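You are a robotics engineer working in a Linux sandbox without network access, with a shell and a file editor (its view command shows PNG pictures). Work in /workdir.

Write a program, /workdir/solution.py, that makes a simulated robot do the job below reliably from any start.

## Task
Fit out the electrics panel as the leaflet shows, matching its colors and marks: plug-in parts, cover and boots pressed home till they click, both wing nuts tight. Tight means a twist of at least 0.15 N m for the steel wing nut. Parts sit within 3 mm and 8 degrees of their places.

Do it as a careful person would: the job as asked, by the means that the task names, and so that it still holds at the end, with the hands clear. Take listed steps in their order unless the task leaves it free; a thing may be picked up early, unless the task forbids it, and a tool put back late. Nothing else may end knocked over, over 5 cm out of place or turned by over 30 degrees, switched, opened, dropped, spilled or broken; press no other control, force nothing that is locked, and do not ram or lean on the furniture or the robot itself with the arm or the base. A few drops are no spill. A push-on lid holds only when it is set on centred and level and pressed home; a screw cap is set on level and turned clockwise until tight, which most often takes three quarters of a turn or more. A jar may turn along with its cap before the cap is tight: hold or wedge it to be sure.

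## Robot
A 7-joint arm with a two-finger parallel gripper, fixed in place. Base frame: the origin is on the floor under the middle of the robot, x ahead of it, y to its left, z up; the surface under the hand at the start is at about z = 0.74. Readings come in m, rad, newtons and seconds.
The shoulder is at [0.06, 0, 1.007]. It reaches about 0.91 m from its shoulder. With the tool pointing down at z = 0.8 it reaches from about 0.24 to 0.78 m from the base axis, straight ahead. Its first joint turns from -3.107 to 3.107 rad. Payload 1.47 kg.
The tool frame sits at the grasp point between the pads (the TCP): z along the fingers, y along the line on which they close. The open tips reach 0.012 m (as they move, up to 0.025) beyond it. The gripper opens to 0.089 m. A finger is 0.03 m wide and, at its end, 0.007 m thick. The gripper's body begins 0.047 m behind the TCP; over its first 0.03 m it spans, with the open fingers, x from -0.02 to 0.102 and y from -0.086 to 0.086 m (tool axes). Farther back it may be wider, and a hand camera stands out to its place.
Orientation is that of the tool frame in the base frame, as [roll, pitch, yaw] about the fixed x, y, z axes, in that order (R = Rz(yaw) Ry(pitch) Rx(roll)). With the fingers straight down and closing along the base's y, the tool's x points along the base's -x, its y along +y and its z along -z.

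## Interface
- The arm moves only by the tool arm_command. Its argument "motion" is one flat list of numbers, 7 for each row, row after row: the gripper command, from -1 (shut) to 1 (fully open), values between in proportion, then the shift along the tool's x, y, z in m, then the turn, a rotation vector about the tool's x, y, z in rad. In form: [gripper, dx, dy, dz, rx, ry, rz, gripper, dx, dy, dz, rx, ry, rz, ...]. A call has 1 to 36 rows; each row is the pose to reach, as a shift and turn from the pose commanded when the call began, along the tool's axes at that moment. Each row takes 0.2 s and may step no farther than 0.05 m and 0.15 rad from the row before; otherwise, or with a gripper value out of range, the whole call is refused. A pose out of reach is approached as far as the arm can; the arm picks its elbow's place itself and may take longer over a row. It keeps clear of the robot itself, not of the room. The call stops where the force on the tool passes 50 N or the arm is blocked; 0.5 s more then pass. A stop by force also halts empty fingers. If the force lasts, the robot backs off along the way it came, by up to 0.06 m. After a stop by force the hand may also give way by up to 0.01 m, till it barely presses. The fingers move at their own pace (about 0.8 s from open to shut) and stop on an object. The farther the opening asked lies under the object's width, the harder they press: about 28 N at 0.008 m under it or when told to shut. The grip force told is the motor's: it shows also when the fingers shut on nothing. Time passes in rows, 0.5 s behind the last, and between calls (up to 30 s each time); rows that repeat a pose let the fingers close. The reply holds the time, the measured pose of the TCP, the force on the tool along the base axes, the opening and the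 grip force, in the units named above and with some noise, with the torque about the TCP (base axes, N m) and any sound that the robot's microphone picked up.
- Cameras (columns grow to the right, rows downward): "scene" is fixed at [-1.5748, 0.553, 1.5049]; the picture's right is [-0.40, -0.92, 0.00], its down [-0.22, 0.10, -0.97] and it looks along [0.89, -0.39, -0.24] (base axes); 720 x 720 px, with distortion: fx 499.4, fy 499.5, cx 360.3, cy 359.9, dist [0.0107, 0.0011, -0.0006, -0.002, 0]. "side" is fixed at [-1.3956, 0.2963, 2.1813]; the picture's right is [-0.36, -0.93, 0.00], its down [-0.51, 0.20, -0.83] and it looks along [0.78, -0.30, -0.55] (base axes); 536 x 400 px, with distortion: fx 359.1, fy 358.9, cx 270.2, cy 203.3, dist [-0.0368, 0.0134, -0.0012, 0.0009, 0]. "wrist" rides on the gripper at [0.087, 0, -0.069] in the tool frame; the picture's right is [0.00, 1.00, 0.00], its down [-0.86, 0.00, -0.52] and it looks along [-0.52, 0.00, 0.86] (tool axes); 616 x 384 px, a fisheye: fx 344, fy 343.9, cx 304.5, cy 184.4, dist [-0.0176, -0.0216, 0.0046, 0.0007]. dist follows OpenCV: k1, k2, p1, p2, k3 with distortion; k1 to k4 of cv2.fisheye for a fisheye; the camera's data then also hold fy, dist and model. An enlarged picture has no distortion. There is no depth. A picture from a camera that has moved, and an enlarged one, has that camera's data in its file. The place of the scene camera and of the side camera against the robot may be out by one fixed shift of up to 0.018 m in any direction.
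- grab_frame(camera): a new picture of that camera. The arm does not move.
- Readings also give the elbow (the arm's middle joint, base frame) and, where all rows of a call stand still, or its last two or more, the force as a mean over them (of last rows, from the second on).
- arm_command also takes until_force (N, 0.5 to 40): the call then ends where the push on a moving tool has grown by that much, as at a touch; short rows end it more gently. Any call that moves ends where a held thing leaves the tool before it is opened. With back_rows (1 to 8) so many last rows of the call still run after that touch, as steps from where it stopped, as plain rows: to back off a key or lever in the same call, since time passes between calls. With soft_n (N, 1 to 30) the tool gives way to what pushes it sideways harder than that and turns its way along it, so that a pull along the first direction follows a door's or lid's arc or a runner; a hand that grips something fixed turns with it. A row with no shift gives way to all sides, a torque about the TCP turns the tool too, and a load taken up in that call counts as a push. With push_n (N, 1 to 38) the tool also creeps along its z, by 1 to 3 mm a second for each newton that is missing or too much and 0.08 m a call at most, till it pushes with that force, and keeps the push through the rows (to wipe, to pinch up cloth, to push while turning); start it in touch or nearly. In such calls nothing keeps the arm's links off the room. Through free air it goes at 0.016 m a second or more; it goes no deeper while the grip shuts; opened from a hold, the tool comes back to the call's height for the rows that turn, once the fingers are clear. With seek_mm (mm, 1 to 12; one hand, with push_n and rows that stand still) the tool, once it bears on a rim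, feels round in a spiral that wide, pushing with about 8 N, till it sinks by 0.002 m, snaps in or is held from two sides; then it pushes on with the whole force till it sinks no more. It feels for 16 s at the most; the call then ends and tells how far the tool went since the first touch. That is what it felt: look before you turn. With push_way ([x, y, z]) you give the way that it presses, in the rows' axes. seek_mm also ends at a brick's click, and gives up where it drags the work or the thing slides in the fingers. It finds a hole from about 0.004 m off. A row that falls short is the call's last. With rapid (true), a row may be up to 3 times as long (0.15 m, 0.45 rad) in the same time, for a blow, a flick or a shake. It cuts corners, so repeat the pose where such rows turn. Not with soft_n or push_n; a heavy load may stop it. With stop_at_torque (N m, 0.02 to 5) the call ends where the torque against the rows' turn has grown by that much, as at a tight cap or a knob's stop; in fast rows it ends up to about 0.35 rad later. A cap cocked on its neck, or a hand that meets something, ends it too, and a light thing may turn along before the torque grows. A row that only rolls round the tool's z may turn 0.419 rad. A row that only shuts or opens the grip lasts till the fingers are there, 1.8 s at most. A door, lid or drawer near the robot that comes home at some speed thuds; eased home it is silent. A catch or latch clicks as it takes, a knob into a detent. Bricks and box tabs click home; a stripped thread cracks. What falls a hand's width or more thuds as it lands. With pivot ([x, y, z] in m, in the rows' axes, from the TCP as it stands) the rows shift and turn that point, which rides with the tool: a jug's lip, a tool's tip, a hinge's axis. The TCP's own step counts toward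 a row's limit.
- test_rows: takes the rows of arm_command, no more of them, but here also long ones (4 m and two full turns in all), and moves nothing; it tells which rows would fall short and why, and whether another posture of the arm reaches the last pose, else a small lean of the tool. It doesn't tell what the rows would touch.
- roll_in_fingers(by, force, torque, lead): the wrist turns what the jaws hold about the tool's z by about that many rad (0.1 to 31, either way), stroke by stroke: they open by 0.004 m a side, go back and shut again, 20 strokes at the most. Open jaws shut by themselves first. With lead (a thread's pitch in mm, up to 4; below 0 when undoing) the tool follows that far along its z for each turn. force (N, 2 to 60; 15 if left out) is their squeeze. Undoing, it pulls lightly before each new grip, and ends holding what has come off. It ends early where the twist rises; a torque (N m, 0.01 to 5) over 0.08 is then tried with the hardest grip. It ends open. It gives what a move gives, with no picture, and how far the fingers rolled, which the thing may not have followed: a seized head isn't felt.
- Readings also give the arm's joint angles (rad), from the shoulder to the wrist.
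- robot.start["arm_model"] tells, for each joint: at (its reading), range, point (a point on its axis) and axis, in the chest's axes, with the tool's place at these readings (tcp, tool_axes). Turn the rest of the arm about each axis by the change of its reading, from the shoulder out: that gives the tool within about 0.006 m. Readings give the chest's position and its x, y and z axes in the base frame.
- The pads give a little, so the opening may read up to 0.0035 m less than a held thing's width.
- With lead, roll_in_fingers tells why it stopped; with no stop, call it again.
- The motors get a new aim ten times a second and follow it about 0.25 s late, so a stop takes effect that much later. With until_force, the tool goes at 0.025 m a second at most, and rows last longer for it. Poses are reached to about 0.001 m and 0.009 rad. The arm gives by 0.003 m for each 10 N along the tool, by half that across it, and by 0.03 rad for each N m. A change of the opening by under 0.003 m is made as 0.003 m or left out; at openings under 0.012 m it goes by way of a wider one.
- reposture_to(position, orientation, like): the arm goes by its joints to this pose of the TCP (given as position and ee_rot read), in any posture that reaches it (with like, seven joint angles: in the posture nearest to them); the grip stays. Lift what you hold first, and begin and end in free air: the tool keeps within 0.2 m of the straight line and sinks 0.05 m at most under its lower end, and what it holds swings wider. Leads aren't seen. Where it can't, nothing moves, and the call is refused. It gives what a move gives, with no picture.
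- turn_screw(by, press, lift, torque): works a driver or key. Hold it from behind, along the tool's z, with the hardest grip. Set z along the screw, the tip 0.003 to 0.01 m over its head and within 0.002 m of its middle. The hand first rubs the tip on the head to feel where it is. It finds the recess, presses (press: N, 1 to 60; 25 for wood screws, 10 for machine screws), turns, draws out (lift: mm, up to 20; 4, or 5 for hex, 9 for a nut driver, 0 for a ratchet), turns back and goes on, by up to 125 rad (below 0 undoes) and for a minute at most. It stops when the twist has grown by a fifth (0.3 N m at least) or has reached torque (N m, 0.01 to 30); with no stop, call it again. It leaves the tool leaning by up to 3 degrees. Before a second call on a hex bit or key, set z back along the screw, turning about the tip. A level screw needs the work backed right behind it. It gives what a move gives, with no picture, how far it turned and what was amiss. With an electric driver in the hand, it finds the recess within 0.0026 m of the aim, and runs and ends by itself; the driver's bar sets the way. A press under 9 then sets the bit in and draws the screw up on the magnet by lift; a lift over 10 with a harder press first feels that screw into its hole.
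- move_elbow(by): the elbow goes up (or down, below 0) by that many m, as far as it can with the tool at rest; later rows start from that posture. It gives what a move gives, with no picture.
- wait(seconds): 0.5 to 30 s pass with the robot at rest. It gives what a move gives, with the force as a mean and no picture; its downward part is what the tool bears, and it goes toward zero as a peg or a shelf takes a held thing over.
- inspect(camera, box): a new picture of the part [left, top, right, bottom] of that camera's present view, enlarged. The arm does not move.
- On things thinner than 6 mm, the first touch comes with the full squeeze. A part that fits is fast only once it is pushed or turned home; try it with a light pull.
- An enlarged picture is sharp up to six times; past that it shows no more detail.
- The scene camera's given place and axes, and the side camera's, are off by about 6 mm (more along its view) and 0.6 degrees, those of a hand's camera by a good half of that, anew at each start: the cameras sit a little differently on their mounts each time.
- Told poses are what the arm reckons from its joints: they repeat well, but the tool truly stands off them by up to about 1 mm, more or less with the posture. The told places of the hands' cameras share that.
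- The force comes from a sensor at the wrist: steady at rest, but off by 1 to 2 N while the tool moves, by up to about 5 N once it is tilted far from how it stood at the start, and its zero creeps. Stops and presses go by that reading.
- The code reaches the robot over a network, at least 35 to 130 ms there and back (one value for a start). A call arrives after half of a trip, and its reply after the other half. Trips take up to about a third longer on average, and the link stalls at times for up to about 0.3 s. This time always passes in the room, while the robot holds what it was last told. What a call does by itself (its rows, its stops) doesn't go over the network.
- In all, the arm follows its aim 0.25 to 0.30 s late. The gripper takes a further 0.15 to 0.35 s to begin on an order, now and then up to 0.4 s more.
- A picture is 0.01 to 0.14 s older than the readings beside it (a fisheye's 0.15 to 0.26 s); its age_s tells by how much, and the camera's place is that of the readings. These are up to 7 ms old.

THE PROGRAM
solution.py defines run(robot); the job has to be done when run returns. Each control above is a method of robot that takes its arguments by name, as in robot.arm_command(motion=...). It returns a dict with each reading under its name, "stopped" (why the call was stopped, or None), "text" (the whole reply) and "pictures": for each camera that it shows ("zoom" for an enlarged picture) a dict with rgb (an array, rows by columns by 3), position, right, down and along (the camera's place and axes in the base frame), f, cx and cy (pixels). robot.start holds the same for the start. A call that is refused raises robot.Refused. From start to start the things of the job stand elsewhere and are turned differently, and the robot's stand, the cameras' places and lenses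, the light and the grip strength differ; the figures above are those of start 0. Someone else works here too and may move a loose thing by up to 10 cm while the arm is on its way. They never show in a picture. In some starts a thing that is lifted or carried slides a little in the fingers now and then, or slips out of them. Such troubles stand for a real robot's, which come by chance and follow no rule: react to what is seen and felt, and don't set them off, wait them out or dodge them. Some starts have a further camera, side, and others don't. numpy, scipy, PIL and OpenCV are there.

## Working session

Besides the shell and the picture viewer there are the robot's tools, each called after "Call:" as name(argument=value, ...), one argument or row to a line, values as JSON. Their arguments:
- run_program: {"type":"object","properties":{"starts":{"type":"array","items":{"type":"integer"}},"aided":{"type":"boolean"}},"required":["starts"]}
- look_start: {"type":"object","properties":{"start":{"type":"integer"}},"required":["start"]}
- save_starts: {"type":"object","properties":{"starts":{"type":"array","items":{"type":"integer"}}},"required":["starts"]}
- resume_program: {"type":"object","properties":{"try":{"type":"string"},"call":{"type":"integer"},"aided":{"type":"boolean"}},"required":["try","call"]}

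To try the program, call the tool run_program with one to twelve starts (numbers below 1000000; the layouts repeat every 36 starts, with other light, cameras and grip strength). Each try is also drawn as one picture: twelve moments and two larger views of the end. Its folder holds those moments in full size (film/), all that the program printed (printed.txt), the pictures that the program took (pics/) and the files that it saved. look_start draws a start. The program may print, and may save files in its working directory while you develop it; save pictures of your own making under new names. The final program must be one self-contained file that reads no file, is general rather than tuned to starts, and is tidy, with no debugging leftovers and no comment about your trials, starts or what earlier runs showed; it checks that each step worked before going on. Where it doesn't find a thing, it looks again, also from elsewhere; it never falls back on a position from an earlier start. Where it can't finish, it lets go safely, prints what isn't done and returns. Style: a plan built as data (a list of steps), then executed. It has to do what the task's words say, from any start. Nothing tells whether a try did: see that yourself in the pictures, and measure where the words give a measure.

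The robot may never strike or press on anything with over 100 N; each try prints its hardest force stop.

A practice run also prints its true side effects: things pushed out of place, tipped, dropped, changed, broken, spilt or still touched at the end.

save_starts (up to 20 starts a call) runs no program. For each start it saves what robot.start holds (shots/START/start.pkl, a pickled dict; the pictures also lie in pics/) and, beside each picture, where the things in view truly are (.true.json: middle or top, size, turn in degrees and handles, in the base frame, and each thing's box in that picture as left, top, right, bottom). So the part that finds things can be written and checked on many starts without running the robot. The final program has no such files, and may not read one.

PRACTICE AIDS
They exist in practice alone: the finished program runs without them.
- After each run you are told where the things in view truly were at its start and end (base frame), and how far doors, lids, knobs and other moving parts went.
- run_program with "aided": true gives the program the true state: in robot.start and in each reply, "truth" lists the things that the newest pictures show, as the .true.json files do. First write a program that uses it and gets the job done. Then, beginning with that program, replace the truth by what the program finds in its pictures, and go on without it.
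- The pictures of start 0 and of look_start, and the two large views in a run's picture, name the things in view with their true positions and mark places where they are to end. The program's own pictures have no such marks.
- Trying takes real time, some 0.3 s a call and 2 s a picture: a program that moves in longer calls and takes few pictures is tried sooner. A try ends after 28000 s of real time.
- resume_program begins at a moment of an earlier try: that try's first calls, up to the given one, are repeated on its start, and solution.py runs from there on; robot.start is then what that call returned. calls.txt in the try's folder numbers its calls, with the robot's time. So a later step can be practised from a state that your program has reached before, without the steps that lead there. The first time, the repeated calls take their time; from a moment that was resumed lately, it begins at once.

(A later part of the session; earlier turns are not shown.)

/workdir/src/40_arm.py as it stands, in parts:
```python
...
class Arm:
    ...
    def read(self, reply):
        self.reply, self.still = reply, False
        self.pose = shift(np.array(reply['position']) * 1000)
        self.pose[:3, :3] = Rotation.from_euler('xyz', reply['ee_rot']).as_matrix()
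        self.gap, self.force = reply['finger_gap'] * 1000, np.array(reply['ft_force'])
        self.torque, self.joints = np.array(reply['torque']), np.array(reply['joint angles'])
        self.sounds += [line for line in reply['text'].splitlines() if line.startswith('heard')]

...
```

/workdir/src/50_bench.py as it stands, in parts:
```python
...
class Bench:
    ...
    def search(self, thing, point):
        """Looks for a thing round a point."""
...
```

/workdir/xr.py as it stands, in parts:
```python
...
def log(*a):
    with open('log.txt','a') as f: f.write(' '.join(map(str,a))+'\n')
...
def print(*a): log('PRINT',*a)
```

Call:
run_program(
  starts=[36,37,38,39,40,41,42,43,44],
  aided=true,
)

```text
start 36: the program ran to its end; ended at 67 s after 52 calls; force stops 0; side effects: none; picture: runs/044_start36/film.png
truly, at the start (base frame, m): battery pad middle [0.141, 0.75, 0.758], turned -34.0 degrees; small battery middle [0.165, 0.507, 0.786], turned -5.0 degrees; hold-down bar middle [0.196, 0.713, 0.758], turned -34.0 degrees; steel wing nut middle [0.325, 0.694, 0.746], turned 76.0 degrees; red terminal boot middle [0.326, 0.284, 0.747], turned 114.0 degrees; steel wing nut middle [0.264, 0.299, 0.746], turned -164.0 degrees; black terminal boot middle [0.375, 0.193, 0.747], turned 61.0 degrees; beige fuse middle [0.783, 0.274, 0.743], turned 144.0 degrees; red fuse middle [0.285, 0.222, 0.743], turned 30.0 degrees; blue fuse middle [0.238, 0.36, 0.743], turned 170.0 degrees; yellow fuse middle [0.74, 0.308, 0.743], turned 117.0 degrees; white fuse middle [0.728, 0.172, 0.743], turned -92.0 degrees; green fuse middle [0.659, 0.191, 0.743], turned 131.0 degrees; relay middle [0.657, 0.274, 0.754], turned -154.0 degrees; relay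 middle [0.658, 0.057, 0.754], turned -161.0 degrees; relay middle [0.358, 0.24, 0.754], turned 139.0 degrees
truly, at the end (base frame, m): battery pad middle [0.141, 0.75, 0.758], turned -34.0 degrees; small battery middle [0.165, 0.507, 0.786], turned -5.0 degrees; hold-down bar middle [0.196, 0.713, 0.758], turned -34.0 degrees; steel wing nut middle [0.325, 0.694, 0.746], turned 76.0 degrees; red terminal boot middle [0.326, 0.284, 0.747], turned 114.0 degrees; steel wing nut middle [0.264, 0.299, 0.746], turned -164.0 degrees; black terminal boot middle [0.375, 0.193, 0.747], turned 61.0 degrees; beige fuse middle [0.783, 0.274, 0.743], turned 144.0 degrees; red fuse middle [0.285, 0.222, 0.743], turned 30.0 degrees; blue fuse middle [0.238, 0.36, 0.743], turned 170.0 degrees; yellow fuse middle [0.74, 0.308, 0.743], turned 117.0 degrees; white fuse middle [0.728, 0.172, 0.743], turned -92.0 degrees; green fuse middle [0.659, 0.191, 0.743], turned 131.0 degrees; relay middle [0.657, 0.274, 0.754], turned -154.0 degrees; relay middle [0.658, 0.057, 0.754], turned -161.0 degrees; relay middle [0.358, 0.24, 0.754], turned 139.0 degrees

start 37: the program ran to its end; ended at 80 s after 59 calls; force stops 0; side effects: none; picture: runs/044_start37/film.png
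truly, at the start (base frame, m): battery pad middle [0.507, 0.358, 0.758], turned -92.0 degrees; small battery middle [0.563, 0.208, 0.786], turned -113.0 degrees; hold-down bar middle [0.504, 0.292, 0.758], turned -92.0 degrees; steel wing nut middle [0.309, 0.287, 0.746], turned 128.0 degrees; red terminal boot middle [0.396, 0.163, 0.747], turned 134.0 degrees; steel wing nut middle [0.299, 0.011, 0.746], turned 117.0 degrees; black terminal boot middle [0.33, 0.398, 0.747], turned -21.0 degrees; beige fuse middle [0.634, -0.175, 0.743], turned 16.0 degrees; red fuse middle [0.481, -0.365, 0.743], turned 152.0 degrees; blue fuse middle [0.423, -0.449, 0.743], turned -61.0 degrees; yellow fuse middle [0.29, -0.052, 0.743], turned 4.0 degrees; white fuse middle [0.374, -0.133, 0.749], turned -142.0 degrees; green fuse middle [0.504, -0.165, 0.749], turned -115.0 degrees; relay middle [0.398, -0.276, 0.754], turned 54.0 degrees; relay middle [0.573, -0.24, 0.754], turned -140.0 degrees; relay middle [0.371, -0.514, 0.754], turned 125.0 degrees
truly, at the end (base frame, m): battery pad middle [0.507, 0.358, 0.758], turned -92.0 degrees; small battery middle [0.563, 0.208, 0.786], turned -113.0 degrees; hold-down bar middle [0.504, 0.292, 0.758], turned -92.0 degrees; steel wing nut middle [0.309, 0.287, 0.746], turned 128.0 degrees; red terminal boot middle [0.396, 0.163, 0.747], turned 134.0 degrees; steel wing nut middle [0.299, 0.011, 0.746], turned 117.0 degrees; black terminal boot middle [0.33, 0.398, 0.747], turned -21.0 degrees; beige fuse middle [0.634, -0.175, 0.743], turned 16.0 degrees; red fuse middle [0.481, -0.365, 0.743], turned 152.0 degrees; yellow fuse middle [0.29, -0.052, 0.743], turned 4.0 degrees; green fuse middle [0.504, -0.165, 0.749], turned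 -115.0 degrees; relay middle [0.398, -0.276, 0.754], turned 54.0 degrees; relay middle [0.573, -0.24, 0.754], turned -140.0 degrees; relay middle [0.371, -0.514, 0.754], turned 125.0 degrees; flasher middle [0.38, -0.37, 0.755], turned -50.0 degrees; ignition unit middle [0.404, -0.201, 0.753], turned 11.0 degrees

start 38: the program ran to its end; ended at 65 s after 52 calls; force stops 0; side effects: none; picture: runs/044_start38/film.png
truly, at the start (base frame, m): battery pad middle [0.269, 0.646, 0.758], turned -29.0 degrees; small battery middle [0.171, 0.482, 0.786], turned 123.0 degrees; hold-down bar middle [0.327, 0.614, 0.758], turned -29.0 degrees; steel wing nut middle [0.1, 0.709, 0.746], turned 18.0 degrees; red terminal boot middle [0.116, 0.635, 0.747], turned -126.0 degrees; steel wing nut middle [0.278, 0.253, 0.746], turned -170.0 degrees; black terminal boot middle [0.489, 0.419, 0.747], turned -64.0 degrees; beige fuse middle [0.543, 0.386, 0.743], turned 111.0 degrees; red fuse middle [0.506, 0.155, 0.743], turned -105.0 degrees; yellow fuse middle [0.326, 0.273, 0.749], turned -95.0 degrees; white fuse middle [0.671, 0.164, 0.743], turned -161.0 degrees; relay middle [0.704, 0.124, 0.754], turned -101.0 degrees; relay middle [0.549, 0.06, 0.754], turned -96.0 degrees; flasher middle [0.776, 0.221, 0.755], turned 179.0 degrees; ignition unit middle [0.351, 0.158, 0.754], turned -122.0 degrees; fuse cover middle [0.621, 0.316, 0.752], turned -39.0 degrees
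truly, at the end (base frame, m): battery pad middle [0.269, 0.646, 0.758], turned -29.0 degrees; small battery middle [0.171, 0.482, 0.786], turned 123.0 degrees; hold-down bar middle [0.327, 0.614, 0.758], turned -29.0 degrees; steel wing nut middle [0.1, 0.709, 0.746], turned 18.0 degrees; red terminal boot middle [0.116, 0.635, 0.747], turned -126.0 degrees; steel wing nut middle [0.278, 0.253, 0.746], turned -170.0 degrees; black terminal boot middle [0.489, 0.419, 0.747], turned -64.0 degrees; beige fuse middle [0.543, 0.386, 0.743], turned 111.0 degrees; red fuse middle [0.506, 0.155, 0.743], turned -105.0 degrees; blue fuse middle [0.809, 0.059, 0.743], turned 118.0 degrees; yellow fuse middle [0.326, 0.273, 0.749], turned -95.0 degrees; white fuse middle [0.671, 0.164, 0.743], turned -161.0 degrees; relay middle [0.704, 0.124, 0.754], turned -101.0 degrees; relay middle [0.688, -0.029, 0.754], turned -163.0 degrees; relay middle [0.549, 0.06, 0.754], turned -96.0 degrees; flasher middle [0.776, 0.221, 0.755], turned 179.0 degrees

start 39: the program ran to its end; ended at 71 s after 52 calls; force stops 0; side effects: none; picture: runs/044_start39/film.png
truly, at the start (base frame, m): battery pad middle [0.193, 0.697, 0.758], turned -53.0 degrees; small battery middle [0.334, 0.554, 0.786], turned 34.0 degrees; hold-down bar middle [0.232, 0.645, 0.758], turned -53.0 degrees; steel wing nut middle [0.076, 0.597, 0.746], turned -177.0 degrees; red terminal boot middle [0.289, 0.383, 0.747], turned -160.0 degrees; steel wing nut middle [0.506, 0.677, 0.746], turned -79.0 degrees; black terminal boot middle [0.509, 0.577, 0.747], turned -39.0 degrees; beige fuse middle [0.399, 0.287, 0.743], turned 55.0 degrees; red fuse middle [0.61, 0.193, 0.743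], turned -130.0 degrees; blue fuse middle [0.655, 0.418, 0.743], turned 104.0 degrees; white fuse middle [0.459, 0.15, 0.743], turned -19.0 degrees; green fuse middle [0.662, -0.04, 0.743], turned 97.0 degrees; relay middle [0.654, 0.096, 0.754], turned -97.0 degrees; relay middle [0.354, 0.256, 0.754], turned -56.0 degrees; relay middle [0.752, 0.146, 0.754], turned -158.0 degrees; flasher middle [0.792, -0.004, 0.755], turned -43.0 degrees
truly, at the end (base frame, m): battery pad middle [0.193, 0.697, 0.758], turned -53.0 degrees; small battery middle [0.334, 0.554, 0.786], turned 34.0 degrees; hold-down bar middle [0.232, 0.645, 0.758], turned -53.0 degrees; steel wing nut middle [0.076, 0.597, 0.746], turned -177.0 degrees; red terminal boot middle [0.289, 0.383, 0.747], turned -160.0 degrees; steel wing nut middle [0.506, 0.677, 0.746], turned -79.0 degrees; black terminal boot middle [0.509, 0.577, 0.747], turned -39.0 degrees; beige fuse middle [0.399, 0.287, 0.743], turned 55.0 degrees; red fuse middle [0.61, 0.193, 0.743], turned -130.0 degrees; blue fuse middle [0.655, 0.418, 0.743], turned 104.0 degrees; yellow fuse middle [0.74, 0.037, 0.743], turned -133.0 degrees; white fuse middle [0.459, 0.15, 0.743], turned -19.0 degrees; green fuse middle [0.662, -0.04, 0.743], turned 97.0 degrees; relay middle [0.654, 0.096, 0.754], turned -97.0 degrees; relay middle [0.354, 0.256, 0.754], turned -56.0 degrees; relay middle [0.752, 0.146, 0.754], turned -158.0 degrees

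start 40: the program ran to its end; ended at 63 s after 52 calls; force stops 0; side effects: none; picture: runs/044_start40/film.png
truly, at the start (base frame, m): battery pad middle [0.114, 0.721, 0.758], turned -73.0 degrees; small battery middle [0.298, 0.639, 0.786], turned -104.0 degrees; hold-down bar middle [0.134, 0.658, 0.758], turned -73.0 degrees; steel wing nut middle [0.254, 0.53, 0.746], turned -10.0 degrees; red terminal boot middle [0.145, 0.492, 0.747], turned -134.0 degrees; steel wing nut middle [-0.06, 0.691, 0.746], turned 31.0 degrees; black terminal boot middle [0.442, 0.549, 0.747], turned -21.0 degrees; beige fuse middle [0.403, 0.267, 0.749], turned 178.0 degrees; red fuse middle [0.597, 0.168, 0.743], turned 138.0 degrees; blue fuse middle [0.506, 0.194, 0.743], turned 45.0 degrees; yellow fuse middle [0.471, 0.234, 0.743], turned -113.0 degrees; white fuse middle [0.366, 0.209, 0.743], turned 27.0 degrees; green fuse middle [0.658, 0.058, 0.743], turned -146.0 degrees; relay middle [0.662, -0.015, 0.754], turned 20.0 degrees; relay middle [0.321, 0.246, 0.754], turned -122.0 degrees; relay middle [0.728, 0.273, 0.754], turned -35.0 degrees
truly, at the end (base frame, m): battery pad middle [0.114, 0.721, 0.758], turned -73.0 degrees; small battery middle [0.298, 0.639, 0.786], turned -104.0 degrees; hold-down bar middle [0.134, 0.658, 0.758], turned -73.0 degrees; steel wing nut middle [0.254, 0.53, 0.746], turned -10.0 degrees; red terminal boot middle [0.145, 0.492, 0.747], turned -134.0 degrees; steel wing nut middle [-0.06, 0.691, 0.746], turned 31.0 degrees; black terminal boot middle [0.442, 0.549, 0.747], turned -21.0 degrees; beige fuse middle [0.403, 0.267, 0.749], turned 178.0 degrees; red fuse middle [0.597, 0.168, 0.743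], turned 138.0 degrees; blue fuse middle [0.506, 0.194, 0.743], turned 45.0 degrees; yellow fuse middle [0.471, 0.234, 0.743], turned -113.0 degrees; green fuse middle [0.658, 0.058, 0.743], turned -146.0 degrees; relay middle [0.662, -0.015, 0.754], turned 20.0 degrees; relay middle [0.321, 0.246, 0.754], turned -122.0 degrees; relay middle [0.728, 0.273, 0.754], turned -35.0 degrees; flasher middle [0.682, 0.233, 0.755], turned 166.0 degrees

start 41: the program ran to its end; ended at 67 s after 52 calls; force stops 0; side effects: none; picture: runs/044_start41/film.png
truly, at the start (base frame, m): battery pad middle [0.211, 0.454, 0.758], turned -43.0 degrees; small battery middle [0.402, 0.558, 0.786], turned 20.0 degrees; hold-down bar middle [0.26, 0.409, 0.758], turned -43.0 degrees; steel wing nut middle [0.206, 0.639, 0.746], turned 110.0 degrees; red terminal boot middle [0.089, 0.546, 0.747], turned -149.0 degrees; steel wing nut middle [0.2, 0.538, 0.746], turned -116.0 degrees; black terminal boot middle [0.118, 0.521, 0.747], turned 0.0 degrees; beige fuse middle [0.464, 0.359, 0.749], turned -157.0 degrees; red fuse middle [0.651, 0.235, 0.749], turned -47.0 degrees; blue fuse middle [0.724, -0.069, 0.743], turned 128.0 degrees; yellow fuse middle [0.438, 0.162, 0.743], turned -125.0 degrees; white fuse middle [0.468, 0.11, 0.743], turned 105.0 degrees; green fuse middle [0.749, 0.039, 0.743], turned 165.0 degrees; relay middle [0.627, 0.333, 0.755], turned 51.0 degrees; relay middle [0.343, 0.213, 0.754], turned 42.0 degrees; relay middle [0.84, 0.101, 0.754], turned 47.0 degrees
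truly, at the end (base frame, m): battery pad middle [0.211, 0.454, 0.758], turned -43.0 degrees; small battery middle [0.402, 0.558, 0.786], turned 20.0 degrees; hold-down bar middle [0.26, 0.409, 0.758], turned -43.0 degrees; steel wing nut middle [0.206, 0.639, 0.746], turned 110.0 degrees; red terminal boot middle [0.089, 0.546, 0.747], turned -149.0 degrees; steel wing nut middle [0.2, 0.538, 0.746], turned -116.0 degrees; black terminal boot middle [0.118, 0.521, 0.747], turned 0.0 degrees; beige fuse middle [0.464, 0.359, 0.749], turned -157.0 degrees; red fuse middle [0.651, 0.235, 0.749], turned -47.0 degrees; blue fuse middle [0.724, -0.069, 0.743], turned 128.0 degrees; yellow fuse middle [0.438, 0.162, 0.743], turned -125.0 degrees; white fuse middle [0.468, 0.11, 0.743], turned 105.0 degrees; green fuse middle [0.749, 0.039, 0.743], turned 165.0 degrees; relay middle [0.627, 0.333, 0.755], turned 51.0 degrees; relay middle [0.343, 0.213, 0.754], turned 42.0 degrees; relay middle [0.84, 0.101, 0.754], turned 47.0 degrees

start 42: the program ran to its end; ended at 65 s after 52 calls; force stops 0; side effects: none; picture: runs/044_start42/film.png
truly, at the start (base frame, m): battery pad middle [0.553, 0.373, 0.758], turned -64.0 degrees; small battery middle [0.57, 0.217, 0.786], turned -92.0 degrees; hold-down bar middle [0.582, 0.314, 0.758], turned -64.0 degrees; steel wing nut middle [0.296, 0.199, 0.746], turned 41.0 degrees; red terminal boot middle [0.417, 0.196, 0.747], turned 8.0 degrees; steel wing nut middle [0.348, 0.244, 0.746], turned -94.0 degrees; black terminal boot middle [0.295, 0.414, 0.747], turned 63.0 degrees; beige fuse middle [0.368, -0.328, 0.743], turned -167.0 degrees; red fuse middle [0.338, -0.03, 0.743], turned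 104.0 degrees; blue fuse middle [0.4, -0.258, 0.743], turned -153.0 degrees; yellow fuse middle [0.401, -0.543, 0.743], turned 97.0 degrees; white fuse middle [0.317, -0.131, 0.743], turned -17.0 degrees; green fuse middle [0.31, -0.169, 0.743], turned 11.0 degrees; relay middle [0.63, -0.138, 0.754], turned 99.0 degrees; relay middle [0.574, -0.3, 0.754], turned 176.0 degrees; relay middle [0.637, -0.202, 0.754], turned 59.0 degrees
truly, at the end (base frame, m): battery pad middle [0.553, 0.373, 0.758], turned -64.0 degrees; small battery middle [0.57, 0.217, 0.786], turned -92.0 degrees; hold-down bar middle [0.582, 0.314, 0.758], turned -64.0 degrees; steel wing nut middle [0.296, 0.199, 0.746], turned 41.0 degrees; red terminal boot middle [0.417, 0.196, 0.747], turned 8.0 degrees; steel wing nut middle [0.348, 0.244, 0.746], turned -94.0 degrees; black terminal boot middle [0.295, 0.414, 0.747], turned 63.0 degrees; red fuse middle [0.338, -0.03, 0.743], turned 104.0 degrees; blue fuse middle [0.4, -0.258, 0.743], turned -153.0 degrees; white fuse middle [0.317, -0.131, 0.743], turned -17.0 degrees; relay middle [0.63, -0.138, 0.754], turned 99.0 degrees; relay middle [0.574, -0.3, 0.754], turned 176.0 degrees; relay middle [0.637, -0.202, 0.754], turned 59.0 degrees; flasher middle [0.495, -0.216, 0.755], turned -105.0 degrees; ignition unit middle [0.453, -0.38, 0.754], turned -119.0 degrees; fuse cover middle [0.633, -0.393, 0.752], turned -47.0 degrees

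start 43: the program ran to its end; ended at 66 s after 52 calls; force stops 0; side effects: none; picture: runs/044_start43/film.png
truly, at the start (base frame, m): battery pad middle [0.144, 0.683, 0.758], turned -20.0 degrees; small battery middle [0.26, 0.524, 0.786], turned 151.0 degrees; hold-down bar middle [0.206, 0.661, 0.758], turned -20.0 degrees; steel wing nut middle [-0.041, 0.557, 0.746], turned 101.0 degrees; red terminal boot middle [0.037, 0.521, 0.747], turned -90.0 degrees; steel wing nut middle [0.136, 0.45, 0.746], turned 141.0 degrees; black terminal boot middle [0.177, 0.418, 0.747], turned -21.0 degrees; beige fuse middle [0.653, 0.108, 0.743], turned -14.0 degrees; red fuse middle [0.324, 0.146, 0.743], turned -167.0 degrees; blue fuse middle [0.523, 0.095, 0.743], turned -112.0 degrees; yellow fuse middle [0.248, 0.272, 0.743], turned -15.0 degrees; white fuse middle [0.688, 0.229, 0.743], turned 120.0 degrees; green fuse middle [0.527, 0.247, 0.743], turned 70.0 degrees; relay middle [0.631, -0.067, 0.754], turned -55.0 degrees; relay middle [0.563, 0.342, 0.754], turned 125.0 degrees; relay middle [0.635, 0.314, 0.754], turned 40.0 degrees
truly, at the end (base frame, m): battery pad middle [0.144, 0.683, 0.758], turned -20.0 degrees; small battery middle [0.26, 0.524, 0.786], turned 151.0 degrees; hold-down bar middle [0.206, 0.661, 0.758], turned -20.0 degrees; steel wing nut middle [-0.041, 0.557, 0.746], turned 101.0 degrees; red terminal boot middle [0.037, 0.521, 0.747], turned -90.0 degrees; steel wing nut middle [0.136, 0.45, 0.746], turned 141.0 degrees; black terminal boot middle [0.177, 0.418, 0.747], turned -21.0 degrees; beige fuse middle [0.653, 0.108, 0.743], turned -14.0 degrees; blue fuse middle [0.523, 0.095, 0.743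], turned -112.0 degrees; white fuse middle [0.688, 0.229, 0.743], turned 120.0 degrees; green fuse middle [0.527, 0.247, 0.743], turned 70.0 degrees; relay middle [0.631, -0.067, 0.754], turned -55.0 degrees; relay middle [0.563, 0.342, 0.754], turned 125.0 degrees; relay middle [0.635, 0.314, 0.754], turned 40.0 degrees; flasher middle [0.704, 0.139, 0.755], turned -114.0 degrees; ignition unit middle [0.383, 0.169, 0.754], turned 129.0 degrees

start 44: the program ran to its end; ended at 67 s after 52 calls; force stops 0; side effects: none; picture: runs/044_start44/film.png
truly, at the start (base frame, m): battery pad middle [0.063, 0.714, 0.758], turned -42.0 degrees; small battery middle [0.219, 0.619, 0.786], turned 136.0 degrees; hold-down bar middle [0.112, 0.669, 0.758], turned -42.0 degrees; steel wing nut middle [0.074, 0.502, 0.746], turned -55.0 degrees; red terminal boot middle [0.166, 0.513, 0.747], turned -111.0 degrees; steel wing nut middle [0.342, 0.644, 0.746], turned -51.0 degrees; black terminal boot middle [0.353, 0.247, 0.747], turned 71.0 degrees; beige fuse middle [0.332, 0.483, 0.749], turned -38.0 degrees; red fuse middle [0.499, 0.498, 0.743], turned 164.0 degrees; blue fuse middle [0.596, 0.015, 0.743], turned -4.0 degrees; yellow fuse middle [0.286, 0.311, 0.743], turned 41.0 degrees; white fuse middle [0.272, 0.234, 0.743], turned -139.0 degrees; green fuse middle [0.612, 0.165, 0.743], turned 69.0 degrees; relay middle [0.214, 0.348, 0.754], turned -132.0 degrees; relay middle [0.497, 0.028, 0.754], turned -56.0 degrees; relay middle [0.339, 0.181, 0.754], turned 139.0 degrees
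truly, at the end (base frame, m): battery pad middle [0.063, 0.714, 0.758], turned -42.0 degrees; small battery middle [0.219, 0.619, 0.786], turned 136.0 degrees; hold-down bar middle [0.112, 0.669, 0.758], turned -42.0 degrees; steel wing nut middle [0.074, 0.502, 0.746], turned -55.0 degrees; red terminal boot middle [0.166, 0.513, 0.747], turned -111.0 degrees; steel wing nut middle [0.342, 0.644, 0.746], turned -51.0 degrees; black terminal boot middle [0.353, 0.247, 0.747], turned 71.0 degrees; beige fuse middle [0.332, 0.483, 0.749], turned -38.0 degrees; red fuse middle [0.499, 0.498, 0.743], turned 164.0 degrees; green fuse middle [0.612, 0.165, 0.743], turned 69.0 degrees; relay middle [0.214, 0.348, 0.754], turned -132.0 degrees; relay middle [0.497, 0.028, 0.754], turned -56.0 degrees; relay middle [0.339, 0.181, 0.754], turned 139.0 degrees; flasher middle [0.316, 0.281, 0.755], turned 48.0 degrees; ignition unit middle [0.704, 0.065, 0.754], turned 39.0 degrees; fuse cover middle [0.784, 0.289, 0.752], turned 130.0 degrees
```

```bash
cd /workdir; awk 'NR%3==0' /tmp/mon.txt | cut -c1-150 | head -14; cat > sv.py <<'E'
# survey check: sv.py RUN
import sys,glob,re
for d in sorted(glob.glob('/workdir/runs/%s_*'%sys.argv[1])):
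    L=open(d+'/log.txt').read().split('\n'); out=[]
    for l in L:
        m=re.match(r'    ([a-z ]+) p\[.*TRUE\[(.*)\] tilt(\d+)',l)
        if m:
            e=[float(x) for x in m[2].split()]; r=[float(x) for x in re.search(r'r\[(.*?)\]',l)[1].split()]
            import numpy as np; tilt=np.degrees(np.arccos(np.cos(np.radians(r[0]))*np.cos(np.radians(r[1]))))
            if np.hypot(*e[:2])>(5 if m[1]=='flasher' else 3.5) or abs(e[2])>4.5 or abs(tilt-float(m[3]))>12: out.append('%s%s t%.0f/%s'%(m[1],e,tilt,m[3]))
        elif re.match(r'    [a-z]',l) and not re.match(r'    (mount|panel|leaflet|rest)',l) and 'p[' in l and 'TRUE' not in l: out.append('?'+l.split('p[')[0].strip())
        if 'MISSING' in l or 'PRINT' in l or 'REFUSED' in l or 'Error' in l: out.append(l.strip()[:150])
        if 'prepared' in l: t=l.split('prepared')[1]
    print(d[-7:],t,out)
E
python3 sv.py 044
```

```text
01:51:04 694 load 0.77 111/17.9 111/18.9 110/18.4 104/18.3 96/63.0 
01:52:04 1983 load 1.84 297/13.6 297/12.4 296/13.9 288/11.9 164/8.1 156/7.7 155/7.5 144/10.8 143/9.2 
01:53:05 2833 load 6.85 316/17.6 309/17.2 308/18.5 307/18.7 301/16.5 300/13.8 296/13.9 294/15.2 285/13.2 
01:54:05 1528 load 10.53 323/17.9 319/17.8 316/19.1 312/18.0 
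start36  t 66 real 173 cpu 34 MB 323 ['?rack', '?ignition unit', '?cover', '?flasher', '?cradle']
start37  t 80 real 187 cpu 36 MB 327 ['?rack', '?ignition unit', '?cover', '?flasher', '?cradle']
start38  t 65 real 179 cpu 35 MB 327 ['?rack', 'flasher[5.9, -1.1, -6.7] t4/91', '?cradle']
start39  t 71 real 175 cpu 35 MB 325 ['?rack', '?ignition unit', '?cover', '?cradle', 'relay[4.0, -7.4, -3.9] t4/90']
start40  t 63 real 176 cpu 34 MB 325 ['?rack', '?ignition unit', '?cover', '?flasher', '?cradle', 'red boot[-0.9, -0.5, -1.1] t90/0']
start41  t 67 real 184 cpu 36 MB 320 ['?rack', '?ignition unit', '?cover', '?flasher', '?cradle', 'red fuse[155.1, -106.7, -6.9] t179/180']
start42  t 65 real 182 cpu 34 MB 326 ['?rack', '?ignition unit', '?cover', '?flasher', '?cradle']
start43  t 65 real 179 cpu 34 MB 324 ['?rack', '?ignition unit', '?cover', '?flasher', '?cradle', 'red fuse[3.8, 1.0, -1.0] t90/90']
start44  t 67 real 184 cpu 35 MB 326 ['?rack', '?ignition unit', '?cover', '?flasher', '?cradle', 'relay[-2.2, -7.1, -4.9] t3/90']
```

```bash
cd /workdir; wc -l src/*.py
```

```text
  249 src/10_geom.py
  146 src/20_models.py
  108 src/25_kinds.py
  209 src/30_vision.py
  100 src/35_search.py
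  247 src/40_arm.py
  258 src/50_bench.py
  171 src/55_planner.py
  186 src/60_hands.py
   84 src/65_wrench.py
  131 src/70_plan.py
 1889 total
```

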